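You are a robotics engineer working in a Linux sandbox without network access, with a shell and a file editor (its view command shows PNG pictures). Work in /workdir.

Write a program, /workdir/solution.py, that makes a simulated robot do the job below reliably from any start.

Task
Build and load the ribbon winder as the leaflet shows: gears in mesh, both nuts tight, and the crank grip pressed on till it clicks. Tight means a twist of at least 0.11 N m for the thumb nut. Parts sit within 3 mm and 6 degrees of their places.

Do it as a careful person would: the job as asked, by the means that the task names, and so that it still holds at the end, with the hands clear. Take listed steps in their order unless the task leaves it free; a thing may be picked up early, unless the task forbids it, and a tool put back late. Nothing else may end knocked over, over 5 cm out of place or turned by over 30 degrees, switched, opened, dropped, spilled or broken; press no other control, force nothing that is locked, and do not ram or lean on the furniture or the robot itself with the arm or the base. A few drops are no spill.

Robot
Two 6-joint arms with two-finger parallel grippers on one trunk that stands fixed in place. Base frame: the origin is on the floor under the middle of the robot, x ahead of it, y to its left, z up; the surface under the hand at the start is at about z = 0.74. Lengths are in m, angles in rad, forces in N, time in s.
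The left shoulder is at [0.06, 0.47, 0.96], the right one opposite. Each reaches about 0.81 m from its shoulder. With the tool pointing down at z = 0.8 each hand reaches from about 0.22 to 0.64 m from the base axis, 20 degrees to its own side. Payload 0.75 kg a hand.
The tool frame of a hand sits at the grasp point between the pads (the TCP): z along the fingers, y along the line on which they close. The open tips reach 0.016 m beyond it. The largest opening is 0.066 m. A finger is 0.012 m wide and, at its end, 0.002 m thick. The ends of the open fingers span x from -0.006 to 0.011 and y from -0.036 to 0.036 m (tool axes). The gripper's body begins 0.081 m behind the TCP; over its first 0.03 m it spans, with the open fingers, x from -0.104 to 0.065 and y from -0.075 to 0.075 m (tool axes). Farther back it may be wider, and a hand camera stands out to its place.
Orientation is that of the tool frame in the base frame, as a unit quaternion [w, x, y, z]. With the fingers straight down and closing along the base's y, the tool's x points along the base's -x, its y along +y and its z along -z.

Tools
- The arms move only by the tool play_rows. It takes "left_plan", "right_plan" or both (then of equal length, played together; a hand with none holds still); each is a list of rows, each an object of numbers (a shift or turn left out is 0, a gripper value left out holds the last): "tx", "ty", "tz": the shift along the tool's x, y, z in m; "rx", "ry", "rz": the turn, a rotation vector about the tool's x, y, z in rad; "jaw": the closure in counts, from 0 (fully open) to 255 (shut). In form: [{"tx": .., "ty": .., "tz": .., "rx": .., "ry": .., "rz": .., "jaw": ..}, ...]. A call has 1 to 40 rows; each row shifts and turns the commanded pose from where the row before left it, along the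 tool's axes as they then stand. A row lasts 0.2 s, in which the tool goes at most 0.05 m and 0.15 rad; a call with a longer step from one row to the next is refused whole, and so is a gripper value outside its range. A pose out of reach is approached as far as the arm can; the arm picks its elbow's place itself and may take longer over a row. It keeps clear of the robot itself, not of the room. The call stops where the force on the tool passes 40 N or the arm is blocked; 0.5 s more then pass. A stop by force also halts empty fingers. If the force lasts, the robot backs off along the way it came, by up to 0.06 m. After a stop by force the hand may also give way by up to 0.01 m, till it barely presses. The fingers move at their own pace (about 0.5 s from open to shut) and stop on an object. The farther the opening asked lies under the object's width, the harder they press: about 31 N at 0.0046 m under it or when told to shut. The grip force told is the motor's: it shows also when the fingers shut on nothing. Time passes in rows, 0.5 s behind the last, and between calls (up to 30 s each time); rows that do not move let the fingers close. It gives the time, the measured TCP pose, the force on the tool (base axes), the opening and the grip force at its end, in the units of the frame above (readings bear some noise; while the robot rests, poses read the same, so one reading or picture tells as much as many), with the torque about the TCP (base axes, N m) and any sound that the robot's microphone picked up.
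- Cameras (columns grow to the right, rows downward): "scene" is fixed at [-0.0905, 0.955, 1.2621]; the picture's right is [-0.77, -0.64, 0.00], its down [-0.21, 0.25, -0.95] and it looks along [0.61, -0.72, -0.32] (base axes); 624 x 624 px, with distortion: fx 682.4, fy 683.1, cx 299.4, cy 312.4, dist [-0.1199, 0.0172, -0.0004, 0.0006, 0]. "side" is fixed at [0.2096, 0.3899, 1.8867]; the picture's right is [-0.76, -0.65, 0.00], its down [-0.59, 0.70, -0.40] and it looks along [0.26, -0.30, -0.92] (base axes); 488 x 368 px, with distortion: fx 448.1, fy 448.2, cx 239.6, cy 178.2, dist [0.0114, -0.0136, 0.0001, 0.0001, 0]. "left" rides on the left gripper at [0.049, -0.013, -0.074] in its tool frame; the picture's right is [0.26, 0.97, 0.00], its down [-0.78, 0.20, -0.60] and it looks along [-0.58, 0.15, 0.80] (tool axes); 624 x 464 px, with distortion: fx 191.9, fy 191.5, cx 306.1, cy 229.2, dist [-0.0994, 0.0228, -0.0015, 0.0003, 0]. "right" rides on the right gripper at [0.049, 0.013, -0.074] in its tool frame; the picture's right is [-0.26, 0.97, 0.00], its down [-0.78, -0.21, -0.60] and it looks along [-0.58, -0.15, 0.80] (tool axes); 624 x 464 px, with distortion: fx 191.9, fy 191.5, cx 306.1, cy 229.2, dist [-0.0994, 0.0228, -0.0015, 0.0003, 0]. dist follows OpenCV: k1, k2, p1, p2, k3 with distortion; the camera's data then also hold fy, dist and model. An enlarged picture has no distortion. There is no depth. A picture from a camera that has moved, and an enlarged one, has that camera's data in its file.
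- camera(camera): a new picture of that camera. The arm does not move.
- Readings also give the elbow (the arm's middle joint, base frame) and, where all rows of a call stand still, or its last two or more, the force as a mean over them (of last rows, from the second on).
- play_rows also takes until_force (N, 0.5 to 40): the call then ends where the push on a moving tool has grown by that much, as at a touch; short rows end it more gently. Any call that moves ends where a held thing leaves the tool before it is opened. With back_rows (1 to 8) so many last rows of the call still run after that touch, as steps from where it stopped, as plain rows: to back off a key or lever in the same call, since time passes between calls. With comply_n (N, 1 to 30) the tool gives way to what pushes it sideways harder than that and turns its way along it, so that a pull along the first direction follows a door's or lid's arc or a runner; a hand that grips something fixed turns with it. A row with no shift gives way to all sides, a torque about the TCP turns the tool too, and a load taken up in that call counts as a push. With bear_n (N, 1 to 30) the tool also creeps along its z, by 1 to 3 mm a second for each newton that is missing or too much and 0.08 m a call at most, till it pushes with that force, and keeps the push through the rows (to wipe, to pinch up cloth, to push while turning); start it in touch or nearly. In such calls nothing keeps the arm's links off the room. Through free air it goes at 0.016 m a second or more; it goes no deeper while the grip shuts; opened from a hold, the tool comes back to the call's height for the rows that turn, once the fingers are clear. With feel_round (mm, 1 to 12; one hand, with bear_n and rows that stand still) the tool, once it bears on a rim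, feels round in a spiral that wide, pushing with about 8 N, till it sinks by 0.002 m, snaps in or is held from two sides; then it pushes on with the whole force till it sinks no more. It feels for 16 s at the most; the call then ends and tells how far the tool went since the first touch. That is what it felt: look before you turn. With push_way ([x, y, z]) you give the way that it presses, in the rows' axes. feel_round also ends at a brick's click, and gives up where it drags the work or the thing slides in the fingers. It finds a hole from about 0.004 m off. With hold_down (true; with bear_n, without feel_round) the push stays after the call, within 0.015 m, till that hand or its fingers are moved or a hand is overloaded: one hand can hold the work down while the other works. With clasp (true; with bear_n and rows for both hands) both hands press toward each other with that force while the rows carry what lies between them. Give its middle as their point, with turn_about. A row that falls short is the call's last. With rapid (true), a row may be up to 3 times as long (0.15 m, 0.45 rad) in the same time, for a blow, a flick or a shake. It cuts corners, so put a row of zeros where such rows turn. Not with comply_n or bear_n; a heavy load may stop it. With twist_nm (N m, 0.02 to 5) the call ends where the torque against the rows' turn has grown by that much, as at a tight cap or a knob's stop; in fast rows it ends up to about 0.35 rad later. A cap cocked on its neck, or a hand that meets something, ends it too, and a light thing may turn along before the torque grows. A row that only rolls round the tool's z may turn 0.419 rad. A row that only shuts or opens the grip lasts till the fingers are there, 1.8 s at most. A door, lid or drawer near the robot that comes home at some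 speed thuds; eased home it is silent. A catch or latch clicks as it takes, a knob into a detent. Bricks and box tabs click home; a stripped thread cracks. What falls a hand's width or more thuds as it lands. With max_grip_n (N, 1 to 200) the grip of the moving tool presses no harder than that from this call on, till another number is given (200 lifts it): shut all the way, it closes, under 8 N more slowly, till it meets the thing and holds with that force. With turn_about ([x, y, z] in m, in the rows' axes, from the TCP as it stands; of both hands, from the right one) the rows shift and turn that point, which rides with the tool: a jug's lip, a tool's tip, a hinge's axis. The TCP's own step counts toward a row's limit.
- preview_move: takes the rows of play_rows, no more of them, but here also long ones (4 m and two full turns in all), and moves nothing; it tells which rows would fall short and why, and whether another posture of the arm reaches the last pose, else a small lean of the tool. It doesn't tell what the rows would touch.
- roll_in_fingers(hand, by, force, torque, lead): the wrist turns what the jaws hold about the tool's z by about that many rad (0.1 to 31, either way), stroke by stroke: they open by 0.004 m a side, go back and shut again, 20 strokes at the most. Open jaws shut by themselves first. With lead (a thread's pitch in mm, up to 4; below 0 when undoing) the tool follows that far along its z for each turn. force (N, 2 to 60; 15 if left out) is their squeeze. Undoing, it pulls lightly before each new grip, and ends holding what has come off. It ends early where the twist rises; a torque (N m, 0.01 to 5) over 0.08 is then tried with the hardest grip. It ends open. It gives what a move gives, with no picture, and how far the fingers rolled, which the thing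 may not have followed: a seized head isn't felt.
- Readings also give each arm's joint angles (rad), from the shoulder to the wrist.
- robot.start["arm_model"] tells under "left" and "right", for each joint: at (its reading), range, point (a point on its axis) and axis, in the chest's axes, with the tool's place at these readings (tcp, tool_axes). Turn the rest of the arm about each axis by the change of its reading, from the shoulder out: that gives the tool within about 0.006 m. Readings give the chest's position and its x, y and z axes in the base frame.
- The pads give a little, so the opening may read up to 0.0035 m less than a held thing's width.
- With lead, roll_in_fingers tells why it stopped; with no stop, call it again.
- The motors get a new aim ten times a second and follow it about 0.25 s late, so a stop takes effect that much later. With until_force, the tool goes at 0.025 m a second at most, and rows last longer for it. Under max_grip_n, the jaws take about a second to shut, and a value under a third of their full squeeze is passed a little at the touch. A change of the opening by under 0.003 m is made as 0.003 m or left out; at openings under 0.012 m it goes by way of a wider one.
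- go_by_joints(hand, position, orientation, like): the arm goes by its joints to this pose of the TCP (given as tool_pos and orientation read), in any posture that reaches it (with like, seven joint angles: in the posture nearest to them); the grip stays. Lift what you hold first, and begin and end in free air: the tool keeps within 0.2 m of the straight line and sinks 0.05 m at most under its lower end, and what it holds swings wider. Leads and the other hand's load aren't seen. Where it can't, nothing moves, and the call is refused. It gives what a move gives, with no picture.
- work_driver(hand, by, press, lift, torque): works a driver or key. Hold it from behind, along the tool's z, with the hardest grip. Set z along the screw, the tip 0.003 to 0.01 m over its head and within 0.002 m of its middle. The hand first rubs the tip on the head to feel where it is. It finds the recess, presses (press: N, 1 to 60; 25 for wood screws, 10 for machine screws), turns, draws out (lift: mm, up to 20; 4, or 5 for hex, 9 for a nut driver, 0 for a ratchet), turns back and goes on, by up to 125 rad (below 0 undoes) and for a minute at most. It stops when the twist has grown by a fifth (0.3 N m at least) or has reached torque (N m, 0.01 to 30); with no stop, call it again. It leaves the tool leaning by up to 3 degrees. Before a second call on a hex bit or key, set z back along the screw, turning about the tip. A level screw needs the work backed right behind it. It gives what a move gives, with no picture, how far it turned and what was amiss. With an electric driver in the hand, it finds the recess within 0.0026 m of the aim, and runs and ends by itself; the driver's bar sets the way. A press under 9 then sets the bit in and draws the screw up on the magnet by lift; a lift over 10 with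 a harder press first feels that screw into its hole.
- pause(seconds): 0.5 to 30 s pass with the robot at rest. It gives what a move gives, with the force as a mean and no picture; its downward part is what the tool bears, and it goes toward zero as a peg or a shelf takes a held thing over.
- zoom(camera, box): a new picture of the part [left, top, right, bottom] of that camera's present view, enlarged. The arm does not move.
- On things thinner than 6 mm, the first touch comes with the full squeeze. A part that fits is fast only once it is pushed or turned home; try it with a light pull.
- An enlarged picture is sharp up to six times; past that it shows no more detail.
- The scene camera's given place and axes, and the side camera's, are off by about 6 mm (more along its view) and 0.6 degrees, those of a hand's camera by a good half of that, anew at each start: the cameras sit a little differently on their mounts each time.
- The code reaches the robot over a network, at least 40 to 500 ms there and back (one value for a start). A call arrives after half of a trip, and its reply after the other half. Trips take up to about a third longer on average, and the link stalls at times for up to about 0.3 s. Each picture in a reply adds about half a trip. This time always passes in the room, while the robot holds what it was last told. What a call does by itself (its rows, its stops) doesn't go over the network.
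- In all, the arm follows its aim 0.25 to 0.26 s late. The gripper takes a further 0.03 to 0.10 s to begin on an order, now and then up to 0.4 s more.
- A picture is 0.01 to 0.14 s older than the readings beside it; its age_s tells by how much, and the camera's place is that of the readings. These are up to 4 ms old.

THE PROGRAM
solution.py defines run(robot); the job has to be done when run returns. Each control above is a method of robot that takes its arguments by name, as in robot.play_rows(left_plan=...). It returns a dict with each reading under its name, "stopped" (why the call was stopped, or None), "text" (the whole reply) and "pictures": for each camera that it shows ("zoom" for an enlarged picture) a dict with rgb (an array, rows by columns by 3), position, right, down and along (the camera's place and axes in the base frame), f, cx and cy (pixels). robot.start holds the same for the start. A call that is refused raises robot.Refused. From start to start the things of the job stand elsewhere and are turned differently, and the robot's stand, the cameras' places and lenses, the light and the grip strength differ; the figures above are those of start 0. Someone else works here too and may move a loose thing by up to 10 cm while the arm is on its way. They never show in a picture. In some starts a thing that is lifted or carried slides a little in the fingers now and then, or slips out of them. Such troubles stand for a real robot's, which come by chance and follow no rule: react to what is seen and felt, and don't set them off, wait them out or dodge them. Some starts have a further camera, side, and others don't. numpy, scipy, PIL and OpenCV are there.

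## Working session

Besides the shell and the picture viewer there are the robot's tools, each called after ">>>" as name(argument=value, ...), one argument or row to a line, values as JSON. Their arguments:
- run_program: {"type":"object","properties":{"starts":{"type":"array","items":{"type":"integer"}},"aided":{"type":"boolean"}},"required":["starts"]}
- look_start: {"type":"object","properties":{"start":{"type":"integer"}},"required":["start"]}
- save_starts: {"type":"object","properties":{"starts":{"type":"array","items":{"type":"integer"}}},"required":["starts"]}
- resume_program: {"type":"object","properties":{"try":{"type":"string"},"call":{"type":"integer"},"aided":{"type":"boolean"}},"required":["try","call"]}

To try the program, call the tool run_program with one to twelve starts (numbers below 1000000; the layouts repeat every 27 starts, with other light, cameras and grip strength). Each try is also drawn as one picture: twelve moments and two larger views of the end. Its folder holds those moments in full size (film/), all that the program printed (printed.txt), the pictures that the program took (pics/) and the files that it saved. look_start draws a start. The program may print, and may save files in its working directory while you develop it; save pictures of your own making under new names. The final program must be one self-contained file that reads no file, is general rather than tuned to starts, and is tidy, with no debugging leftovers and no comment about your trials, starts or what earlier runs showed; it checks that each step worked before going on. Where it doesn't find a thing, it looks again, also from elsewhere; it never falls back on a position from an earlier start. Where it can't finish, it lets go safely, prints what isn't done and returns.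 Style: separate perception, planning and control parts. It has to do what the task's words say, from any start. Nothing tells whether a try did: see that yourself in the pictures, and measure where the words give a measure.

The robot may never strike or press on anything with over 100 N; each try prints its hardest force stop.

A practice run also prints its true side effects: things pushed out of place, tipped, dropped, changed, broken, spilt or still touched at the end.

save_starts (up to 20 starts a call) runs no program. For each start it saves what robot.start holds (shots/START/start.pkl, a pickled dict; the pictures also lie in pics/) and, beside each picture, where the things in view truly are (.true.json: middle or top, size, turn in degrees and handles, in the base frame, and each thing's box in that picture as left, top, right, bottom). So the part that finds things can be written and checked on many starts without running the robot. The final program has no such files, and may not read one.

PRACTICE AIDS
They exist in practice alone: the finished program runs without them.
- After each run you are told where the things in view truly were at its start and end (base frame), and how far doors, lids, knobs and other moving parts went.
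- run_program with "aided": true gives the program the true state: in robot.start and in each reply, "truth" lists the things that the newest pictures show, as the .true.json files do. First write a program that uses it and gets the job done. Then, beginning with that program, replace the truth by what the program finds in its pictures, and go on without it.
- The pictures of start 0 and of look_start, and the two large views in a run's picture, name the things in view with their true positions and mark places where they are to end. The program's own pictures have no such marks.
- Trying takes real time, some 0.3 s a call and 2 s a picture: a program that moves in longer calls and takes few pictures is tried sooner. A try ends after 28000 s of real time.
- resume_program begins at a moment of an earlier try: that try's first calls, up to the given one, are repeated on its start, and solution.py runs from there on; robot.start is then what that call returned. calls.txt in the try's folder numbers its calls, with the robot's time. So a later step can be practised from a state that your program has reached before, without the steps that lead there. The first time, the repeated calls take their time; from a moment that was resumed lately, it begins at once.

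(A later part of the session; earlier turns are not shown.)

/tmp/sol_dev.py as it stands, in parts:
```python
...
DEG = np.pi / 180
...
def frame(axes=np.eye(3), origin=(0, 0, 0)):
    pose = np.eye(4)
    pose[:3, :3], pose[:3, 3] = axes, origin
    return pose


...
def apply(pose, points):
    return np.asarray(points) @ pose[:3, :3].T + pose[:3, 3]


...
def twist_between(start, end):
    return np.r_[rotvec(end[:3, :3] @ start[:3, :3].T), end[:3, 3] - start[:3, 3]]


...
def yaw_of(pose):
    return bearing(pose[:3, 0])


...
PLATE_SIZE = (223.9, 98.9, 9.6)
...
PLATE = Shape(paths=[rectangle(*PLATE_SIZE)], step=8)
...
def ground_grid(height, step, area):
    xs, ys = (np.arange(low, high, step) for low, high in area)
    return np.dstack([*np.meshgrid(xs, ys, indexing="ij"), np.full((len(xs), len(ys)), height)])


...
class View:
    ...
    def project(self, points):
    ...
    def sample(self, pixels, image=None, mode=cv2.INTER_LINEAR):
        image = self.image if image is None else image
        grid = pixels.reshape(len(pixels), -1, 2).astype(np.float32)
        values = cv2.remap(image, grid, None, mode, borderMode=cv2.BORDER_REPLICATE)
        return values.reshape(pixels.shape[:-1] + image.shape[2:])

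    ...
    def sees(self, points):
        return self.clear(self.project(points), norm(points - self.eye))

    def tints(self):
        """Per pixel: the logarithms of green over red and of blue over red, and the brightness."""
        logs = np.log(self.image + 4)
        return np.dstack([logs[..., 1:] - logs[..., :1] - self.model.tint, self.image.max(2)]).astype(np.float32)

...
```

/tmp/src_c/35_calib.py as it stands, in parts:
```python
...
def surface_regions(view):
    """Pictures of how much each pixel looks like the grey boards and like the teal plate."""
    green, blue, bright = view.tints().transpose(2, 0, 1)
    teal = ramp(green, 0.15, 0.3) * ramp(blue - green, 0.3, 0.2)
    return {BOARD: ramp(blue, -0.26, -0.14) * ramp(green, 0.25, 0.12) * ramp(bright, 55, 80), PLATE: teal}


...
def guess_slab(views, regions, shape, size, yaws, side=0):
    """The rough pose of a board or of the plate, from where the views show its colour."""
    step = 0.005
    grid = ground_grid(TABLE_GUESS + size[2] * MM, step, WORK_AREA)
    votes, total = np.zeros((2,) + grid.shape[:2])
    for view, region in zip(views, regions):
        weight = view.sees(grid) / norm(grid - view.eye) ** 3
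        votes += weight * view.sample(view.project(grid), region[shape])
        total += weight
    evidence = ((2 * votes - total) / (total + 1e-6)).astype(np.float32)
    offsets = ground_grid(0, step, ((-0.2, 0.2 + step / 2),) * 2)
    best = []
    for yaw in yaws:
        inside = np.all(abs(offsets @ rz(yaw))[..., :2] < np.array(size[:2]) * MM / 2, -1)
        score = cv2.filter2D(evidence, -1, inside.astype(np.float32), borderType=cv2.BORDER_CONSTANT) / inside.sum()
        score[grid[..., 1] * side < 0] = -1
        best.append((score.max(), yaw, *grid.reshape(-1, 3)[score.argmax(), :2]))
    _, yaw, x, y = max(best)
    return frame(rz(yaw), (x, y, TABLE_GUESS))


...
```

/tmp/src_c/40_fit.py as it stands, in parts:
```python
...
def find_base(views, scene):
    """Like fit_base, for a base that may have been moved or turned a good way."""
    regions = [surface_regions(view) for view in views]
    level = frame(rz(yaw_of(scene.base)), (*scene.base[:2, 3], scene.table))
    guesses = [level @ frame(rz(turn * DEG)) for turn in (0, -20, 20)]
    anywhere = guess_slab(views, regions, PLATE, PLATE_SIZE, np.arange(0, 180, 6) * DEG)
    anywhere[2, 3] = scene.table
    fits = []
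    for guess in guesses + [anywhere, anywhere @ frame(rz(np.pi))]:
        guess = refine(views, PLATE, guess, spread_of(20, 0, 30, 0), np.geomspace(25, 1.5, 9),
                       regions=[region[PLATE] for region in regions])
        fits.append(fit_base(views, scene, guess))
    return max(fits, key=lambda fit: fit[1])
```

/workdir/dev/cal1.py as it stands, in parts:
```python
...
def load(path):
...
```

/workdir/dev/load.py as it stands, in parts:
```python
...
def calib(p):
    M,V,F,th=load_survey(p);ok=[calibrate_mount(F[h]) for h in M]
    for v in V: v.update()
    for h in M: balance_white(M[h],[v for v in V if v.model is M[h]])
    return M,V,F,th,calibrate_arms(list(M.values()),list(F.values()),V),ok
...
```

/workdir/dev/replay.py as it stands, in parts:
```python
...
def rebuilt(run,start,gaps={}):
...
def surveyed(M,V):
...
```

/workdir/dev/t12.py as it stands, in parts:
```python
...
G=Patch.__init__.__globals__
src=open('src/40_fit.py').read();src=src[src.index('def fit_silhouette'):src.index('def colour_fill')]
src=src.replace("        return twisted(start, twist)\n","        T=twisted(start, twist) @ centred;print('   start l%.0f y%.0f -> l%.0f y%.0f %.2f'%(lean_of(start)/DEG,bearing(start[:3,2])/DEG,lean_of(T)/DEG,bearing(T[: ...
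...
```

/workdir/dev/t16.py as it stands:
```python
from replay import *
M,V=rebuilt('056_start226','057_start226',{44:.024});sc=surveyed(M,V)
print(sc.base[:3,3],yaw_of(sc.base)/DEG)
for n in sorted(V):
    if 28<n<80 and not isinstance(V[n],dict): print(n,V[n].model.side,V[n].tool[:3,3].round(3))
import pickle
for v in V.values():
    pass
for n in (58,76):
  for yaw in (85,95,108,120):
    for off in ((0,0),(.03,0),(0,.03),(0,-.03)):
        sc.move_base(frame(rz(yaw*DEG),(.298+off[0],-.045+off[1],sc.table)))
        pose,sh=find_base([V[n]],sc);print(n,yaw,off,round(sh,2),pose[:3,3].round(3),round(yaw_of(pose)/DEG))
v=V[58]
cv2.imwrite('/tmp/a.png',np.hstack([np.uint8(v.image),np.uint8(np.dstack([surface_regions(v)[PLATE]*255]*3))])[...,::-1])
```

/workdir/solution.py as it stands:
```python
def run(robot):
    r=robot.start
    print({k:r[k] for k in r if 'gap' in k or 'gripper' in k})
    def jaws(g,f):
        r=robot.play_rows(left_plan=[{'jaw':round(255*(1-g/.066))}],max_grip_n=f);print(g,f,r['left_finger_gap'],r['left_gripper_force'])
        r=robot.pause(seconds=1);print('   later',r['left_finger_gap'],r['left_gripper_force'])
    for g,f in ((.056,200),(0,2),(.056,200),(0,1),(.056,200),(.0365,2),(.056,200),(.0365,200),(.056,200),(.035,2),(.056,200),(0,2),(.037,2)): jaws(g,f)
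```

```bash
cd /workdir && sed -i 's/for n in (58,76):/for n in (76,):/; s/V\[58\]/V[76]/' dev/t16.py && time python dev/t16.py
```

```text
True
True
[0.55 0.01 0.74] 107.49988287205942
29 left [0.52 0.38 0.96]
31 left [0.5  0.38 0.97]
35 left [0.51 0.17 0.98]
37 left [0.45 0.1  0.96]
40 left [0.36 0.12 0.98]
44 left [0.55 0.01 0.83]
76 right [ 0.3  -0.04  0.88]
79 right [ 0.42 -0.33  0.99]
76 85 (0, 0) 0.19 [ 0.3  -0.05  0.74] 120
76 85 (0.03, 0) 0.15 [ 0.32 -0.04  0.74] 110
76 85 (0, 0.03) 0.13 [ 0.29 -0.02  0.74] 106
76 85 (0, -0.03) 0.22 [ 0.29 -0.09  0.74] 86
76 95 (0, 0) 0.61 [ 0.3  -0.05  0.74] 134
76 95 (0.03, 0) 0.27 [ 0.33 -0.03  0.74] 114
76 95 (0, 0.03) 0.26 [ 0.28 -0.02  0.74] 134
76 95 (0, -0.03) 0.67 [ 0.3  -0.05  0.74] 134
76 108 (0, 0) 0.61 [ 0.3  -0.05  0.74] 134
76 108 (0.03, 0) 0.61 [ 0.3  -0.05  0.74] 134
76 108 (0, 0.03) 0.32 [ 0.28 -0.02  0.74] 134
76 108 (0, -0.03) 0.61 [ 0.3  -0.05  0.74] 134
76 120 (0, 0) 0.61 [ 0.3  -0.05  0.74] 134
76 120 (0.03, 0) 0.61 [ 0.3  -0.05  0.74] 134
76 120 (0, 0.03) 0.68 [ 0.3  -0.05  0.74] 134
76 120 (0, -0.03) 0.68 [ 0.3  -0.05  0.74] 134
real	0m37.415s
user	0m35.935s
sys	0m0.930s
```

View /tmp/a.png

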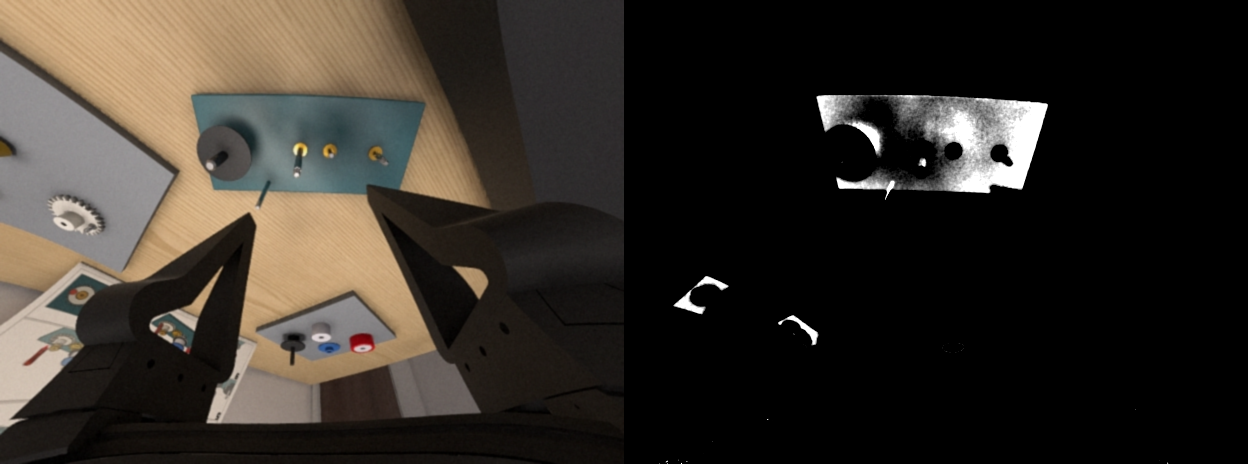

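```bash
cd /workdir && python - <<'E'
import re
p='src/35_calib.py';s=open(p).read()
s=s.replace("evidence = ((2 * votes - total) / (total + 1e-6)).astype(np.float32)","evidence = ((3 * votes - total) / (total + 1e-6)).clip(-1, 1).astype(np.float32)")
open(p,'w').write(s)
p='src/40_fit.py';s=open(p).read()
s=s.replace("for turn in (0, -20, 20)]","for turn in (0, -20, 20, -40, 40)]")
open(p,'w').write(s)
E
cat dev/load.py; cat dev/build.sh; cat >> dev/t16.py <<'E'
for vs in ([V[76]],[V[k] for k in sorted(V) if 76<=k<=91 and not isinstance(V[k],dict)][:7]):
    g=guess_slab(vs,[surface_regions(v) for v in vs],PLATE,PLATE_SIZE,np.arange(0,180,6)*DEG);print(len(vs),g[:3,3],yaw_of(g)/DEG)
E
time python dev/t16.py
```

```text
import sys,glob,pickle,time; sys.path.insert(0,'/workdir/dev')
from sheet import sheet
def source(upto=99): return ''.join(open(f).read() for f in sorted(glob.glob('/workdir/src/*.py')) if int(f.split('/')[-1][:2])<=upto)
open('/tmp/sol_dev.py','w').write(source()); sys.path.insert(0,'/tmp')
import sol_dev; sol_dev.note=lambda *a:None
from sol_dev import *
np.set_printoptions(suppress=True,linewidth=190,precision=2)
def load_survey(path):
    L=pickle.load(open(path+'/log.pkl','rb'));S=L[0][2];M={h:ArmModel(h,S) for h in SIDES};V=[];F={};th={};last=S
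    for n,a,r in L:
        if n=='note' and a[0] in('cal','found'): break
        if r and 'time_s' in r: last=r
        if r and 'truth' in r: 
            c={}
            for t in r['truth']: c.setdefault(t['name'],[]).append(t)
            for k in c:
                if len(c[k])>=len(th.get(k,[])): th[k]=c[k]
        if n=='camera': V.append(View(r['pictures'][a['camera']],M[a['camera']],last))
        if n=='zoom' and a['camera'] not in F: F[a['camera']]=View(r['pictures']['zoom'],M[a['camera']],last)
    return M,V,F,th
def draw(v,items,scale=1,mask=False):
    im=np.clip(v.image,0,255).astype(np.uint8)
    if mask:
        g=np.dstack(np.meshgrid(np.arange(v.size[0]*1.),np.arange(v.size[1]*1.)));im[~v.clear(g,5),2]+=70
    im=cv2.resize(im,None,fx=scale,fy=scale,interpolation=cv2.INTER_CUBIC)
    for px,col in items:
        for u in px: cv2.circle(im,tuple(np.round(((u+.5)*scale-.5)*8).astype(int).tolist()),6,col,-1,cv2.LINE_AA,3)
    return im
def calib(p):
    M,V,F,th=load_survey(p);ok=[calibrate_mount(F[h]) for h in M]
    for v in V: v.update()
    for h in M: balance_white(M[h],[v for v in V if v.model is M[h]])
    return M,V,F,th,calibrate_arms(list(M.values()),list(F.values()),V),ok
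def plot(series,w=760,h=160):
    im=np.full((h,w,3),255,np.uint8);lo=min(np.min(s) for s in series)-1;hi=max(np.max(s) for s in series)+1
    for g in np.arange(np.ceil(lo/10)*10,hi,10): y=int((hi-g)/(hi-lo)*h);cv2.line(im,(0,y),(w,y),(220,220,220));cv2.putText(im,'%d'%g,(0,y),0,.35,(0,0,0))
    for s,c in zip(series,((0,0,255),(255,0,0),(0,160,0))):
        P=np.c_[np.linspace(20,w-5,len(s)),(hi-np.array(s))/(hi-lo)*h].astype(np.int32);cv2.polylines(im,[P],False,c,1,cv2.LINE_AA)
        for p in P: cv2.circle(im,tuple(p.tolist()),2,c,-1)
    return im
def load_views(path):
    "all views of a run with the logged calibration; each has .tag (last note) and .i"
    L=[l for l in pickle.load(open(path+'/log.pkl','rb')) if l[0]!='note' or isinstance(l[1][0],str)];S=L[0][2];M={h:ArmModel(h,S) for h in SIDES};last=S;V=[];tag=None;poses=None
    for n,a,r in L:
        if n=='note' and a[0]=='cal':
            poses=a[2]
            for h in M: M[h].errors,M[h].tint=a[1][h]
    for i,(n,a,r) in enumerate(L):
        if n=='note': tag=a
        elif 'time_s' in r: last=r
        if n in('camera','zoom') and a['camera'] in M:
            v=View(list(r['pictures'].values())[0],M[a['camera']],last);v.tag=tag;v.i=i;v.kind=n;V.append(v)
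    return M,V,poses,L
def n0(L): return next((a[1] for n,a,r in L if n=='note' and a[0]=='n0'),0)
cd /workdir; cat src/*.py dev/logger.py dev/$1.py > solution.py; python -m py_compile solution.py && rm -rf __pycache__
True
True
[0.55 0.01 0.74] 107.49988287205942
29 left [0.52 0.38 0.96]
31 left [0.5  0.38 0.97]
35 left [0.51 0.17 0.98]
37 left [0.45 0.1  0.96]
40 left [0.36 0.12 0.98]
44 left [0.55 0.01 0.83]
76 right [ 0.3  -0.04  0.88]
79 right [ 0.42 -0.33  0.99]
76 85 (0, 0) 0.61 [ 0.3  -0.05  0.74] 134
76 85 (0.03, 0) 0.61 [ 0.3  -0.05  0.74] 134
76 85 (0, 0.03) 0.27 [ 0.29 -0.04  0.74] 134
76 85 (0, -0.03) 0.61 [ 0.3  -0.05  0.74] 134
76 95 (0, 0) 0.61 [ 0.3  -0.05  0.74] 134
76 95 (0.03, 0) 0.61 [ 0.3  -0.05  0.74] 134
76 95 (0, 0.03) 0.61 [ 0.3  -0.05  0.74] 134
76 95 (0, -0.03) 0.67 [ 0.3  -0.05  0.74] 134
76 108 (0, 0) 0.61 [ 0.3  -0.05  0.74] 134
76 108 (0.03, 0) 0.68 [ 0.3  -0.05  0.74] 134
76 108 (0, 0.03) 0.68 [ 0.3  -0.05  0.74] 134
76 108 (0, -0.03) 0.61 [ 0.3  -0.05  0.74] 134
76 120 (0, 0) 0.61 [ 0.3  -0.05  0.74] 134
76 120 (0.03, 0) 0.61 [ 0.3  -0.05  0.74] 134
76 120 (0, 0.03) 0.68 [ 0.3  -0.05  0.74] 134
76 120 (0, -0.03) 0.68 [ 0.3  -0.05  0.74] 134
1 [0.2  0.02 0.74] 156.0
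7 [0.2  0.01 0.74] 162.0
real	0m42.664s
user	0m41.698s
sys	0m0.976s
```

```bash
cd /workdir && cat > dev/t17.py <<'E'
from replay import *
M,V=rebuilt('056_start226','057_start226',{44:.024});sc=surveyed(M,V)
P=frame(rz(134*DEG),(.298,-.045,sc.table))
g=ground_grid(PLATE_SIZE[2]*MM,.004,((-PLATE_SIZE[0]*MM/2+.005,PLATE_SIZE[0]*MM/2-.005),(-PLATE_SIZE[1]*MM/2+.005,PLATE_SIZE[1]*MM/2-.005))).reshape(-1,3)
gb=ground_grid(BOARD_SIZE[2]*MM,.004,((-BOARD_SIZE[0]*MM/2+.005,BOARD_SIZE[0]*MM/2-.005),(-BOARD_SIZE[1]*MM/2+.005,BOARD_SIZE[1]*MM/2-.005))).reshape(-1,3)
for n in sorted(V):
    v=V[n]
    if isinstance(v,dict) or n>95: continue
    for name,pts in (('plate',apply(P if n>50 else sc.base,g)),('b0',apply(sc.boards[0],gb)),('b1',apply(sc.boards[1],gb))):
        ok=v.sees(pts)
        if ok.mean()>.5:
            t=v.sample(v.project(pts[ok]),v.tints());print(n,v.model.side,name,np.percentile(t[:,0],(15,30,50,70,85)),np.percentile(t[:,1],(15,50,85)),np.percentile(t[:,2],(15,50,85)))
E
python dev/t17.py; grep -n "PLATE_SIZE =\|BOARD_SIZE =" src/*.py
```

```text
True
True
6 right plate [0.16 0.38 0.43 0.45 0.48] [0.11 0.47 0.53] [ 55.71 110.92 117.72]
6 right b0 [0.   0.01 0.01 0.02 0.02] [0.02 0.04 0.04] [136.45 143.79 150.09]
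9 right b0 [-0.    0.01  0.01  0.02  0.02] [0.   0.04 0.04] [144.76 151.43 156.75]
11 right plate [0.14 0.32 0.39 0.43 0.46] [0.11 0.44 0.51] [ 61.11 116.77 127.05]
11 right b0 [0.01 0.01 0.01 0.02 0.02] [0.02 0.04 0.04] [153.83 160.69 164.14]
11 right b1 [-0.03 -0.    0.01  0.02  0.02] [-0.04  0.03  0.04] [115.01 144.11 153.69]
15 right b0 [-0.    0.01  0.01  0.02  0.02] [0.   0.03 0.04] [123.47 140.94 156.25]
17 right plate [0.13 0.36 0.4  0.43 0.44] [0.09 0.45 0.5 ] [ 67.44 122.37 129.  ]
17 right b0 [0.   0.01 0.01 0.02 0.02] [0.   0.03 0.04] [143.16 150.41 155.85]
17 right b1 [-0.01  0.01  0.01  0.02  0.02] [-0.01  0.04  0.05] [105.58 141.81 154.37]
20 right plate [0.28 0.37 0.41 0.43 0.45] [0.27 0.45 0.5 ] [ 85.3  115.87 122.44]
20 right b0 [0.   0.01 0.01 0.02 0.02] [0.02 0.03 0.04] [140.79 148.31 155.13]
20 right b1 [-0.03 -0.    0.01  0.02  0.02] [-0.02  0.03  0.05] [104.56 134.93 145.41]
26 left plate [0.28 0.38 0.41 0.43 0.45] [0.29 0.45 0.49] [ 90.69 123.18 129.74]
26 left b1 [-0.01  0.    0.01  0.01  0.02] [-0.02  0.03  0.04] [134.   154.04 168.91]
29 left b1 [-0.02  0.    0.01  0.01  0.02] [-0.02  0.03  0.04] [114.79 151.94 164.11]
31 left plate [0.22 0.32 0.38 0.4  0.42] [0.2  0.42 0.47] [100.01 129.13 136.27]
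31 left b0 [-0.03 -0.01  0.01  0.01  0.02] [-0.07  0.03  0.04] [163.33 172.23 179.05]
31 left b1 [-0.01  0.01  0.01  0.01  0.02] [-0.01  0.03  0.04] [135.14 160.78 174.24]
35 left b1 [-0.02  0.    0.01  0.01  0.02] [-0.    0.03  0.04] [112.22 134.45 147.1 ]
37 left plate [0.25 0.32 0.37 0.39 0.42] [0.24 0.41 0.46] [ 78.42 117.36 125.61]
37 left b0 [-0.02  0.01  0.01  0.02  0.02] [-0.05  0.03  0.04] [148.94 156.61 163.62]
37 left b1 [-0.02  0.01  0.01  0.02  0.02] [-0.02  0.03  0.04] [130.44 147.69 157.5 ]
40 left plate [0.22 0.35 0.39 0.4  0.42] [0.21 0.43 0.47] [ 86.79 120.58 128.34]
40 left b0 [-0.03 -0.    0.01  0.01  0.02] [-0.07  0.03  0.04] [153.06 160.72 168.77]
40 left b1 [-0.02  0.01  0.01  0.02  0.02] [-0.01  0.03  0.04] [134.42 155.01 167.43]
44 left plate [0.2  0.32 0.35 0.38 0.4 ] [0.16 0.39 0.44] [ 56.81  86.31 107.44]
44 left b0 [-0.02  0.01  0.01  0.02  0.02] [-0.06  0.03  0.04] [153.43 161.87 166.  ]
76 right plate [0.05 0.15 0.21 0.26 0.31] [0.02 0.24 0.36] [ 78.22  97.05 120.51]
76 right b0 [0.   0.01 0.02 0.02 0.02] [0.02 0.04 0.04] [136.9  143.56 149.89]
76 right b1 [-0.03  0.    0.01  0.02  0.02] [-0.03  0.04  0.05] [104.22 129.44 139.26]
79 right b0 [0.   0.01 0.01 0.02 0.02] [0.02 0.04 0.04] [140.81 148.79 155.12]
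81 right b0 [0.   0.01 0.01 0.02 0.02] [0.01 0.03 0.04] [133.6  140.21 144.95]
83 right b0 [0.01 0.01 0.01 0.02 0.02] [0.02 0.03 0.04] [156.24 163.38 166.71]
83 right b1 [-0.04 -0.01  0.01  0.02  0.02] [-0.06  0.03  0.05] [117.27 145.88 155.87]
86 right b0 [-0.    0.01  0.01  0.02  0.02] [0.   0.03 0.04] [122.73 140.56 157.04]
89 right b0 [-0.    0.01  0.01  0.02  0.02] [-0.    0.03  0.04] [131.76 139.38 144.2 ]
89 right b1 [-0.01  0.01  0.01  0.02  0.02] [-0.    0.04  0.05] [ 93.68 131.3  143.11]
91 right plate [0.03 0.18 0.25 0.35 0.4 ] [0.02 0.29 0.45] [ 98.71 116.1  129.49]
91 right b0 [0.   0.01 0.01 0.02 0.02] [0.02 0.03 0.04] [138.17 145.88 152.11]
91 right b1 [-0.02  0.    0.01  0.02  0.02] [-0.02  0.03  0.05] [102.   131.82 142.18]
94 right plate [0.05 0.15 0.21 0.25 0.31] [0.03 0.24 0.36] [ 94.21 114.85 141.67]
94 right b0 [0.01 0.01 0.02 0.02 0.02] [0.02 0.04 0.04] [159.87 167.58 175.07]
94 right b1 [-0.03  0.    0.01  0.02  0.02] [-0.02  0.04  0.05] [119.48 151.64 163.07]
src/20_shapes.py:147:BOARD_SIZE = (259.3, 229.3, 14)
src/20_shapes.py:148:PLATE_SIZE = (223.9, 98.9, 9.6)
```

```bash
cd /workdir && sed -i 's/teal = ramp(green, 0.15, 0.3)/teal = ramp(green, 0.08, 0.2)/' src/35_calib.py && python dev/t16.py | tail -19; cat > dev/t18.py <<'E'
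from load import *
import os
runs=[r for r in sorted(glob.glob('runs/0[3-5]*')) if os.path.exists(r+'/log.pkl') and int(r[5:8])>=38]
seen=set()
for r in runs:
    k=r.split('start')[1]
    if k in seen: continue
    try:
        L=pickle.load(open(r+'/log.pkl','rb'))
        old=next(a for n,a,_ in L if n=='note' and a[0]=='cal')
    except StopIteration: continue
    seen.add(k)
    if len(seen)%2!=int(sys.argv[1]): continue
    M,V,F,th,poses,ok=calib(r)
    print(r,[np.abs(twist_between(a,b)*[57,57,57,1e3,1e3,1e3]).max().round(2) for a,b in zip(poses,old[2])],flush=True)
E
(timeout 500 python dev/t18.py 0 > /tmp/r0.txt 2>&1 & sleep 3; timeout 500 python dev/t18.py 1 > /tmp/r1.txt 2>&1; wait); cat /tmp/r0.txt /tmp/r1.txt
```

```text
79 right [ 0.42 -0.33  0.99]
76 85 (0, 0) 0.68 [ 0.3  -0.05  0.74] 134
76 85 (0.03, 0) 0.68 [ 0.3  -0.05  0.74] 134
76 85 (0, 0.03) 0.68 [ 0.3  -0.05  0.74] 134
76 85 (0, -0.03) 0.68 [ 0.3  -0.05  0.74] 134
76 95 (0, 0) 0.68 [ 0.3  -0.05  0.74] 134
76 95 (0.03, 0) 0.68 [ 0.3  -0.05  0.74] 134
76 95 (0, 0.03) 0.68 [ 0.3  -0.05  0.74] 134
76 95 (0, -0.03) 0.68 [ 0.3  -0.05  0.74] 134
76 108 (0, 0) 0.68 [ 0.3  -0.05  0.74] 134
76 108 (0.03, 0) 0.68 [ 0.3  -0.05  0.74] 134
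76 108 (0, 0.03) 0.68 [ 0.3  -0.05  0.74] 134
76 108 (0, -0.03) 0.68 [ 0.3  -0.05  0.74] 134
76 120 (0, 0) 0.68 [ 0.3  -0.05  0.74] 134
76 120 (0.03, 0) 0.68 [ 0.3  -0.05  0.74] 134
76 120 (0, 0.03) 0.68 [ 0.3  -0.05  0.74] 134
76 120 (0, -0.03) 0.68 [ 0.3  -0.05  0.74] 134
1 [ 0.3  -0.04  0.74] 132.0
7 [ 0.3  -0.04  0.74] 132.0
runs/038_start16 [np.float64(0.2), np.float64(0.25), np.float64(179.06)]
runs/038_start4 [np.float64(0.29), np.float64(0.29), np.float64(0.29)]
runs/038_start7 [np.float64(0.28), np.float64(0.31), np.float64(179.05)]
runs/039_start12 [np.float64(1.2), np.float64(0.82), np.float64(0.84)]
runs/039_start9 [np.float64(0.12), np.float64(0.23), np.float64(179.04)]
runs/041_start14 [np.float64(0.26), np.float64(0.34), np.float64(0.62)]
runs/042_start1 [np.float64(0.32), np.float64(0.32), np.float64(179.06)]
runs/042_start18 [np.float64(0.09), np.float64(0.13), np.float64(179.07)]
runs/045_start110 [np.float64(0.13), np.float64(0.16), np.float64(179.05)]
runs/045_start114 [np.float64(0.21), np.float64(0.2), np.float64(0.25)]
runs/045_start118 [np.float64(0.5), np.float64(0.07), np.float64(0.65)]
runs/046_start121 [np.float64(0.28), np.float64(0.28), np.float64(179.05)]
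runs/046_start142 [np.float64(0.08), np.float64(0.08), np.float64(179.07)]
runs/052_start29 [np.float64(0.1), np.float64(0.09), np.float64(179.07)]
runs/052_start37 [np.float64(0.14), np.float64(0.18), np.float64(0.2)]
runs/052_start47 [np.float64(0.1), np.float64(0.11), np.float64(179.06)]
runs/052_start52 [np.float64(0.34), np.float64(0.25), np.float64(179.03)]
runs/057_start217 [np.float64(0.23), np.float64(0.23), np.float64(179.05)]
runs/057_start220 [np.float64(0.33), np.float64(0.33), np.float64(0.33)]
runs/038_start10 [np.float64(0.15), np.float64(0.15), np.float64(0.15)]
runs/038_start2 [np.float64(0.1), np.float64(0.07), np.float64(179.04)]
runs/038_start6 [np.float64(0.16), np.float64(0.13), np.float64(0.27)]
runs/039_start11 [np.float64(0.09), np.float64(0.09), np.float64(179.05)]
runs/039_start8 [np.float64(0.35), np.float64(0.21), np.float64(179.04)]
runs/041_start13 [np.float64(0.17), np.float64(0.17), np.float64(179.06)]
runs/041_start15 [np.float64(0.2), np.float64(0.61), np.float64(178.98)]
runs/042_start17 [np.float64(0.48), np.float64(0.55), np.float64(0.55)]
runs/042_start19 [np.float64(0.81), np.float64(0.62), np.float64(179.02)]
runs/045_start112 [np.float64(0.04), np.float64(0.08), np.float64(0.04)]
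runs/045_start115 [np.float64(0.45), np.float64(0.74), np.float64(179.01)]
runs/045_start120 [np.float64(0.3), np.float64(0.3), np.float64(0.3)]
runs/046_start123 [np.float64(0.33), np.float64(0.44), np.float64(179.06)]
runs/048_start26 [np.float64(0.11), np.float64(0.11), np.float64(178.94)]
runs/052_start31 [np.float64(0.35), np.float64(0.35), np.float64(0.35)]
runs/052_start43 [np.float64(0.13), np.float64(0.18), np.float64(179.06)]
runs/052_start49 [np.float64(0.2), np.float64(0.28), np.float64(0.54)]
runs/052_start53 [np.float64(0.54), np.float64(0.27), np.float64(179.07)]
runs/057_start218 [np.float64(0.25), np.float64(0.32), np.float64(179.06)]
runs/057_start226 [np.float64(0.18), np.float64(0.12), np.float64(0.33)]
```

```bash
cd /workdir && cat dev/t14.py; python dev/t14.py 2>&1 | tail -60; cat dev/logger.py dev/full.py dev/mkrest.sh
```

```text
from load import *
# wrist bend during each tow, and the least bend in each run
for path in sorted(glob.glob('runs/04[124568]_*')+glob.glob('runs/05[27]_*')):
    try: L=pickle.load(open(path+'/log.pkl','rb'))
    except Exception: continue
    out=[];least=(9,0);n=0;tow=[]
    for name,k,r in L:
        if name=='note':
            if k[0]=='gap' and k[1]<.008 and k[1]>.003: tow=[None]
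            continue
        n+=name!='start'
        if 'left_joint angles' not in r: continue
        for h in('left','right'):
            least=min(least,(round(r[h+'_joint angles'][5],2),n))
        if tow and name=='play_rows':
            h='left' if 'left_plan' in k else 'right'
            if 'jaw' in k[h+'_plan'][0]: out.append('%s %.2f>%.2f'%(h[0],tow[1],tow[-1]) if len(tow)>1 else '');tow=[]
            else: tow.append(r[h+'_joint angles'][5])
    print(path[5:],least,out)
041_start12 (0.32, 54) ['r 0.76>0.32']
041_start13 (0.32, 45) ['r 0.57>0.32']
041_start14 (0.08, 53) ['l 0.46>0.26']
041_start15 (0.32, 50) ['r 0.68>0.33']
042_start1 (0.1, 50) ['r 0.46>0.10']
042_start17 (0.18, 46) ['r 0.50>0.18']
042_start18 (0.41, 47) ['l 0.68>0.41']
042_start19 (0.41, 50) ['r 0.64>0.41']
044_start12 (0.39, 49) ['r 0.61>0.39', 'r 1.09>0.86']
044_start19 (0.41, 50) ['r 0.65>0.42']
045_start110 (0.2, 50) ['l 0.54>0.21', 'r 1.03>0.89']
045_start112 (0.44, 459) ['l 0.92>0.92']
045_start114 (0.25, 49) ['l 0.57>0.34']
045_start115 (0.12, 58) ['r 0.48>0.13']
045_start118 (0.13, 49) ['l 0.48>0.23']
045_start120 (0.53, 45) ['r 0.61>0.53', 'r 0.80>0.74', 'r 0.86>0.59']
046_start121 (0.32, 48) ['r 0.56>0.32']
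046_start123 (0.48, 174) ['r 0.68>0.55', 'r 0.84>0.62']
046_start142 (0.14, 51) ['r 0.50>0.14']
048_start26 (0.47, 80) ['l 0.64>0.53']
052_start29 (0.16, 54) ['l 0.54>0.16', 'r 1.06>1.01']
052_start31 (0.44, 445) ['l 0.77>0.75']
052_start37 (0.14, 48) ['l 0.50>0.24']
052_start43 (0.2, 551) ['l 0.60>0.40']
052_start47 (0.2, 47) ['l 0.52>0.28']
052_start49 (0.21, 51) ['l 0.55>0.41']
052_start52 (0.48, 49) ['l 0.63>0.49']
052_start53 (0.48, 85) ['l 0.62>0.53']
057_start217 (0.1, 53) ['r 0.45>0.10']
057_start218 (0.13, 57) ['l 0.53>0.13']
057_start220 (0.47, 477) ['l 0.94>0.89']
057_start226 (0.12, 48) ['l 0.48>0.23']

import pickle
LOG=[]
class Logger:
    def __init__(s,robot):
        s._r=robot;s.start=robot.start;s.Refused=robot.Refused;LOG.append(('start',{},robot.start));s.n=0
    def __getattr__(s,n):
        def f(**k):
            r=getattr(s._r,n)(**k);LOG.append((n,k,r));s.n+=1;return r
        return f
def _f(a):
    if isinstance(a,np.ndarray) and a.shape==(4,4): return '<%.1f %.1f %.1f y%.0f l%.1f>'%(*(a[:3,3]/MM),yaw_of(a)/DEG,lean_of(a)/DEG)
    if isinstance(a,np.ndarray) and a.shape==(6,): return '(%.1f %.1f %.1f|%.1f %.1f %.1f)'%(*(a[:3]/DEG),*(a[3:]/MM))
    if isinstance(a,np.ndarray) and a.shape==(3,): return '[%.1f %.1f %.1f]'%tuple(a/MM if abs(a).max()<.2 else a)
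    if isinstance(a,float): return '%.4g'%a
    return str(a)
NOTES=[];N0=[0]
def ncalls(): return N0[0]+sum(l[0] not in('note','start') for l in LOG)
def note(*a):
    a=a if isinstance(a[0],str) else ('-',*a)
    LOG.append(('note',a,None));NOTES.append('%d %s'%(ncalls(),' '.join(map(_f,a))))
def dump():
    pickle.dump(LOG,open('log.pkl','wb'));open('notes.txt','w').write('\n'.join(NOTES)+'\n')
def save_state(job,name,extra=None):
    n=ncalls();sc=job.scene;note('state',name)
    pickle.dump(dict(arms={h:(a.model.errors,a.model.tint,a.model.given_mount,a.model.shoulder,a.lens,a.command,a.lag,a.doubt) for h,a in job.arms.items()},boards=sc.boards,base=sc.base,parts=[(p.pose,p.mounted) for p in sc.parts],start=job.start0,n=n,extra=extra,reply=job.link.reply),open('state_%s.pkl'%name,'wb'))
def load_state(robot,path,n=None):
    S=pickle.load(open(path,'rb'));now=robot.start;robot.start=S['start'];job=Job(robot);job.link.reply=now if 'time_s' in now else S.get('reply') or job.link.call('pause',seconds=.5);job.extra=S.get('extra');job.start0=S['start'];LOG[0]=('start',{},S['start']);LOG.append(('pause',{},job.link.reply));N0[0]=S.get('n',n)-1;note('n0',N0[0]);NOTES.pop()
    for h,a in job.arms.items(): a.model.errors,a.model.tint,a.model.given_mount,a.model.shoulder,a.lens,a.command,a.lag,a.doubt=S['arms'][h]
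    job.scene=Scene(S['boards'],S['base'])
    for p,(T,m) in zip(job.scene.parts,S['parts']): p.pose,p.mounted=T,m
    note('cal',{h:(a.model.errors,a.model.tint) for h,a in job.arms.items()},S['boards']+[S['base']]);NOTES.pop()
    return job
def begin(robot):
    job=Job(robot);job.start0=robot.start;job.survey()
    note('cal',{h:(a.model.errors,a.model.tint) for h,a in job.arms.items()},job.scene.boards+[job.scene.base]);NOTES.pop();save_state(job,'survey');return job

def truth(job,name):
    return [(*t['centre'],t.get('yaw'),t.get('tilt')) for t in job.link.reply.get('truth',[]) if t['name']==name]
def guarded(f):
    def run(robot):
        try: f(Logger(robot))
        except Exception:
            import traceback;print(traceback.format_exc()[-900:])
        finally: dump()
    return run
def extra_text(r): return [l for l in r['text'].split('\n') if not l.startswith(('left_','right_','chest','time_s')) and 'joints allow' not in l]
_run,_survey,_mount=run,Job.survey,Job.mount
def _s(job):
    _survey(job);note('cal',{h:(a.model.errors,a.model.tint) for h,a in job.arms.items()},job.scene.boards+[job.scene.base]);NOTES.pop()
    note('found',*[p.pose for p in job.scene.parts]);save_state(job,'survey')
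def _m(job,part):
    _mount(job,part);note('done',part.name,job.link.reply['time_s'],*truth(job,part.name if part.shape is not NUT else 'thumb nut'));save_state(job,part.name.replace(' ','_'))
Job.survey,Job.mount=_s,_m
@guarded
def run(robot):
    Job.start0=robot.start;_run(robot)
cd /workdir; (cat src/*.py dev/logger.py; echo "STATE,FIRST,LAST='/workdir/runs/$1.pkl',$2,$3"; cat dev/rest.py) > solution.py; python -m py_compile solution.py && rm -rf __pycache__
```

```bash
cd /workdir && cat dev/rest.py; cat runs/058_start218/printed.txt runs/059_start218/printed.txt | cut -c1-250| head -50; sed -n 50,66p runs/056_start218/calls.txt; cat runs/056_start220/printed.txt; sed -n 140,240p src/20_shapes.py
```

```text
# resume from a saved state and do the remaining parts
_mount=Job.mount
def _m(job,part):
    _mount(job,part);note('done',part.name,job.link.reply['time_s'],*truth(job,part.name if part.shape is not NUT else 'thumb nut'));save_state(job,part.name.replace(' ','_'))
Job.mount=_m
@guarded
def run(robot):
    job=load_state(robot,STATE)
    try:
        for p in job.scene.parts[FIRST:LAST]: job.mount(p)
    except MISHAPS as t: print('stopped',t)
    job.finish()
time_s: 119.8
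left_tool_pos: [0.3531, -0.0322, 0.8756]
left_orientation: [0.277, 0.448, 0.819, -0.229]
left_wrist_force: [-0.7, 1.0, -2.3]
left_ft_torque: [-0.01, -0.01, 0.04]
left_finger_gap: 0.0414
left_gripper_force: 0.1
left_joint angles: [0.998, 0.518, 0.0, 1.644, -2.662, -0.284, 2.724]
left_elbow: [0.1691, 0.3021, 1.191]
right_tool_pos: [0.3026, -0.4493, 1.0247]
right_orientation: [0.017, -0.001, 1.0, 0.002]
right_wrist_force: [-0.1, -0.4, 0.1]
right_ft_torque: [-0.02, 0.0, 0.03]
right_finger_gap: 0.0659
right_gripper_force: 0.1
right_joint angles: [0.086, -0.396, 0.0, 2.086, 0.0, 1.421, 0.084]
right_elbow: [-0.0011, -0.4752, 1.2601]
left joints allow a turn about the tool's z of: [5.76, -0.349]
chest position: [-0.0001, 0.0001, 0.9598]
chest axes: [[1.0, 0.0, 0.0], [0.0, 1.0, 0.0], [0.0, 0.0, 1.0]]
['time_s: 120.6', 'left_tool_pos: [0.3534, -0.0319, 0.8755]', 'left_orientation: [0.277, 0.448, 0.819, -0.228]', 'left_wrist_force: [1.9, -0.8, -1.8]', 'left_ft_torque: [-0.1, -0.11, 0.05]', 'left_finger_gap: 0.0414', 'left_gripper_force: 0.0', 'left
['time_s: 121.4', 'left_tool_pos: [0.3534, -0.0316, 0.8756]', 'left_orientation: [0.278, 0.448, 0.819, -0.228]', 'left_wrist_force: [2.6, -3.5, -1.4]', 'left_ft_torque: [-0.1, -0.08, 0.06]', 'left_finger_gap: 0.0414', 'left_gripper_force: 0.1', 'left
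{'left': {'at': [-0.78069, 0.03787, 0.0, 1.53345, -0.00209, 1.6057, -0.77911], 'range': [[-3.05433, 3.05433], [-1.81514, 1.22173], [0.0, 0.0], [0.03491, 3.10669], [-3.05433, 3.05433], [-1.8326, 2.19911], [-3.05433, 3.05433]], 'point': [[0.06, 0.47, -
time_s: 124.2
left_tool_pos: [0.3456, 0.3613, 0.9925]
left_orientation: [0.013, 0.142, 0.986, -0.084]
left_wrist_force: [5.1, -1.8, -0.7]
left_ft_torque: [-0.08, -0.16, 0.05]
left_finger_gap: 0.0414
left_gripper_force: 0.1
left_joint angles: [0.257, -0.178, 0.0, 2.007, -2.971, -1.274, 3.063]
left_elbow: [0.0651, 0.4691, 1.266]
left hand out of reach, approached as far as the arm can: row 1 (row 1: joint 6 at its end (1 is at the shoulder); short by 0.009 m and 0.035 rad)
right_tool_pos: [0.3026, -0.4493, 1.0247]
right_orientation: [0.017, -0.001, 1.0, 0.002]
right_wrist_force: [-0.1, -0.4, 0.1]
right_ft_torque: [-0.02, 0.0, 0.03]
right_finger_gap: 0.0659
right_gripper_force: 0.1
right_joint angles: [0.086, -0.396, 0.0, 2.086, 0.0, 1.421, 0.084]
right_elbow: [-0.0011, -0.4752, 1.2601]
left joints allow a turn about the tool's z of: [6.109, 0.0]
chest position: [-0.0001, 0.0001, 0.9598]
chest axes: [[1.0, 0.0, 0.0], [0.0, 1.0, 0.0], [0.0, 0.0, 1.0]]
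['time_s: 125.0', 'left_tool_pos: [0.3436, 0.363, 0.993]', 'left_orientation: [0.009, 0.141, 0.986, -0.084]', 'left_wrist_force: [3.1, -1.9, -1.5]', 'left_ft_torque: [-0.08, -0.15, 0.0]', 'left_finger_gap: 0.0414', 'left_gripper_force: 0.1', 'left_jo
['time_s: 125.7', 'left_tool_pos: [0.3421, 0.3655, 0.994]', 'left_orientation: [0.006, 0.141, 0.986, -0.083]', 'left_wrist_force: [0.7, -1.1, -3.4]', 'left_ft_torque: [0.01, -0.13, 0.05]', 'left_finger_gap: 0.0414', 'left_gripper_force: 0.0', 'left_j
{'left': {'at': [-0.78069, 0.03787, 0.0, 1.53345, -0.00209, 1.6057, -0.77911], 'range': [[-3.05433, 3.05433], [-1.81514, 1.22173], [0.0, 0.0], [0.03491, 3.10669], [-3.05433, 3.05433], [-1.8326, 2.19911], [-3.05433, 3.05433]], 'point': [[0.06, 0.47, -
50 111.6 s play_rows
51 113.0 s play_rows
52 114.0 s play_rows
53 115.5 s play_rows
54 116.3 s play_rows
55 119.8 s play_rows
56 123.3 s play_rows
57 124.2 s play_rows
58 125.1 s play_rows
59 126.0 s play_rows
60 126.9 s play_rows
61 127.8 s play_rows
62 128.6 s play_rows
63 129.5 s play_rows
empty core, attempt 1: the empty core was missed
empty core, attempt 2: the empty core was missed
empty core, attempt 3: the empty core does not sit in its place
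empty core, attempt 4: the empty core was missed
empty core, attempt 5: the empty core was missed
empty core, attempt 6: the empty core was missed
empty core, attempt 7: the empty core was missed
empty core, attempt 8: the empty core was missed
Stopped: the empty core could not be fitted.
Not done: empty core, top flange, spindle nut, crank nut, crank grip, supply roll.
    return np.c_[np.cos(angles), np.sin(angles), 0 * angles]


def rectangle(length, width, height):
    return [(x * length / 2, y * width / 2, height) for x, y in ((-1, -1), (1, -1), (1, 1), (-1, 1), (-1, -1))]


BOARD_SIZE = (259.3, 229.3, 14)
PLATE_SIZE = (223.9, 98.9, 9.6)
BOARD = Shape(paths=[rectangle(*BOARD_SIZE)], step=10)
PLATE = Shape(paths=[rectangle(*PLATE_SIZE)], step=8)

# The base's x runs from the supply post to the crank's stud.
CRANK_X, IDLER_X, SPINDLE_X, SUPPLY_X = 72.4, 24.4, -6.1, -77.0
BASE = Shape(
    solids=[(7, 9.6, 13, x) for x in (CRANK_X, IDLER_X, SPINDLE_X)]
    + [(3, 13, 37.5, CRANK_X), (2.5, 37.5, 46.5, CRANK_X), (3, 13, 30, IDLER_X), (3, 13, 76.5, SPINDLE_X),
       (2.5, 76.5, 85, SPINDLE_X), (9, 9.6, 35, SUPPLY_X), (26, 35, 38, SUPPLY_X), (4.5, 38, 69, SUPPLY_X),
       (2.5, 9.6, 69, -40.5, -38)],
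    rims=[(7, 13, x) for x in (CRANK_X, IDLER_X, SPINDLE_X)] + [(26, 38, SUPPLY_X), (26, 35, SUPPLY_X)],
    paths=[rectangle(*PLATE_SIZE)], step=3.5)
PIN_X = 22.0
LARGE_GEAR = Shape(solids=[(32, 2, 6), (26.4, 0, 8), (11, 8, 23.9), (4.6, 8, 10, PIN_X), (3, 10, 22, PIN_X)],
                   rims=[(26.4, 8), (11, 8), (11, 23.9), (3.25, 24)])
HUB = Shape(solids=[(11, 8, 23.9)], rims=[(11, 23.9)])
PIN = Shape(solids=[(4.6, 8, 10), (3, 10, 22)], rims=[(4.6, 8), (4.6, 10), (3, 10), (3, 21), (2.2, 22)], step=1)
SMALL_GEAR = Shape(solids=[(19.6, 2, 6), (14.4, 0, 8), (8, 8, 17.9)], rims=[(14.4, 8), (8, 8), (8, 17.9), (3.25, 18)])
SPINDLE = Shape(solids=[(14.5, 2, 6), (7, 0, 22), (28.5, 22, 25), (4.95, 25, 63)],
                rims=[(28.5, 22), (28.5, 25), (4.95, 25), (4.95, 62.2), (3.25, 63)])
CORE = Shape(solids=[(20.3, 0, 25)], rims=[(20.3, 0), (20.3, 25), (6.1, 25)])
FLANGE = Shape(solids=[(28.6, 0, 3), (11, 3, 12)], rims=[(28.6, 0), (28.6, 3), (11, 3), (11, 12), (5.35, 12)])
ROLL = Shape(solids=[(28.5, 0, 25)], rims=[(28.5, 0.3), (28.5, 25), (6, 25)])
NUT = Shape(solids=[(7, 0, 4), (12.15, 4, 13)], rims=[(7, 0), (12.15, 4.2), (12.15, 12.9), (2.8, 13)])
GRIP = Lathe(profile=[(6.5, 0), (6.5, 11), (6, 30), (7.5, 40), (7.5, 47.2), (7.1, 48.5), (6.3, 49.3),
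                      (5, 49.8), (3, 49.9)], rims=[(6.5, 0), (6.5, 10.8)])


def squashed_core(gap, across):
    """The card core as fingers with that gap, closing along a line of its own frame, press it to an oval."""
    narrow = min(1, (gap / MM + 1.5) / 40.6)
    ring = np.vstack([circle(40), circle(1)]) * (1 + 0.4 * (1 - narrow), narrow, 0) @ rz(np.pi / 2 - bearing(across))
    rims = [ring * radius + height * UP for radius, height in ((20.3, 0), (20.3, 25), (6.1, 25))]
    return Shape([(20.2 * narrow, 0, 25)], paths=rims, step=3)


@dataclass(eq=False)
class Part:
    """A loose part of the kit and its place on the base. Sizes in millimetres."""
    name: str
    shape: Shape
    colour: str
    blob: tuple            # radius of its patch of colour, and the patch's height over the ground
    pinch: tuple           # width and height at which the fingers take it
    post: tuple            # the x of its post on the base, the post's top and the part's seat
    rights_from: int       # the lean, in degrees, from which it falls upright
    squeeze: float = FULL_SQUEEZE
    pose: np.ndarray = None
    mounted: bool = False
    missed_at: tuple = ()  # places where it was sought in vain

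    @property
    def middle(self):
        return UP * self.shape.solids[:, 2].max() / 2

    @property
    def rise(self):
        """How far its post reaches above its seat."""
        return (self.post[1] - self.post[2]) * MM

    @property
    def hover(self):
        """The height over its seat at which it is clear of its post and, for the grip, of the nut beside it."""
        return self.rise + (0.02 if self.shape is GRIP else 0.008)

    @property
    def centre(self):
        return apply(self.pose, self.middle)

    @property
    def radius(self):
        return norm(self.shape.skin - self.middle).max()

    def give_up_place(self):
        """Notes that the part is not to be had where it was thought to be."""
        self.missed_at, self.pose, self.mounted = (*self.missed_at, self.centre), None, False


def make_kit():
    """The parts in the leaflet's order."""
    return [Part("large gear", LARGE_GEAR, "white", (28, 9), (22, 17), (CRANK_X, 46.5, 13), 65),
            Part("small gear", SMALL_GEAR, "yellow", (17, 9), (16, 14), (IDLER_X, 30, 13), 65),
            Part("geared spindle", SPINDLE, "black", (27, 24), (10, 32), (SPINDLE_X, 85, 13), 0),
            Part("empty core", CORE, "white", (19, 24), (40.6, 15), (SPINDLE_X, 85, 38), 50, squeeze=2),
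            Part("top flange", FLANGE, "blue", (27, 4), (22, 9), (SPINDLE_X, 85, 63), 80),
            Part("spindle nut", NUT, "yellow", (11, 9), (24.5, 5.5), (SPINDLE_X, 85, 76.5), 50),
            Part("crank nut", NUT, "yellow", (11, 9), (24.5, 5.5), (CRANK_X, 46.5, 37.5), 50),
            Part("crank grip", GRIP, "red", (12, 8), (14, 36), (CRANK_X, 35, 23), 0),
            Part("supply roll", ROLL, "red", (28, 22), (57, 15), (SUPPLY_X, 69, 38), 50, squeeze=6)]
```

```bash
cd /workdir && for f in runs/0[45]*/notes.txt; do echo -n "${f:5:13} "; awk '/ take empty core/{t=1} t&&/ gap /{printf "%s ",$3; t=0} /trouble.*core/{printf "[%s] ",$0}' $f; echo -n " | roll "; awk '/ take supply roll/{t=1} t&&/ gap /{printf "%s ",$3; t=0}' $f; echo; done | grep -v "  | roll $"; cat runs/060_start220/printed.txt | cut -c1-200
```

```text
041_start12/n 0.0383  | roll 0.0558 0.0557 
041_start13/n 0.0371  | roll 0.0558 
041_start14/n 0.0381  | roll 0.0562 
041_start15/n 0.0365  | roll 0.0557 
042_start1/no 0.0378  | roll 0.0562 
042_start17/n 0.0371  | roll 0.0558 
042_start18/n 0.0384  | roll 0.0557 
042_start19/n 0.0386  | roll 0.0559 
045_start110/ 0.0371  | roll 0.0557 
045_start112/ 0.0345  | roll 0.056 
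045_start114/ 0.0348  | roll 0.0562 
045_start115/ 0.0345  | roll 0.0558 
045_start118/ 0.0363  | roll 0.0558 
045_start120/ 0.0385  | roll 0.056 0.0558 
046_start121/ 0.035  | roll 0.056 
046_start123/ 0.0345  | roll 0.0557 
046_start142/ 0.0369  | roll 0.0556 
052_start29/n 0.0378  | roll 0.0558 
052_start31/n 0.0365  | roll 0.056 
052_start37/n 0.0367  | roll 0.0559 
052_start43/n 0.0377  | roll 0.0558 
052_start47/n 0.0381  | roll 0.0558 
052_start49/n 0.0363  | roll 0.0559 
052_start52/n 0.0361  | roll 0.0556 
057_start217/ 0.0385  | roll 0.0562 
057_start218/ 0.0353  | roll 0.0558 
057_start220/ 0.0347  | roll 0.0562 
057_start226/ 0.0354  | roll 0.0559 
{'left_finger_gap': 0.0566, 'left_gripper_force': 0.1, 'right_finger_gap': 0.032, 'right_gripper_force': 0.0}
0.056 200 0.0566 0.1
   later 0.0566 0.0
0 2 0.0331 0.2
   later 0.0312 4.4
0.056 200 0.0562 0.0
   later 0.0562 0.1
0 1 0.0374 0.5
   later 0.0374 1.1
0.056 200 0.0558 0.1
   later 0.0558 0.0
0.0365 2 0.0371 1.3
   later 0.0367 1.2
0.056 200 0.0558 0.0
   later 0.0558 0.0
0.0365 200 0.0343 2.6
   later 0.0363 0.0
0.056 200 0.0554 0.0
   later 0.0554 0.0
0.035 2 0.0374 2.1
   later 0.0355 2.6
0.056 200 0.0562 0.0
   later 0.0562 0.0
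0 2 0.0339 2.8
   later 0.0335 3.0
0.037 2 0.0371 2.1
   later 0.0371 1.3
```

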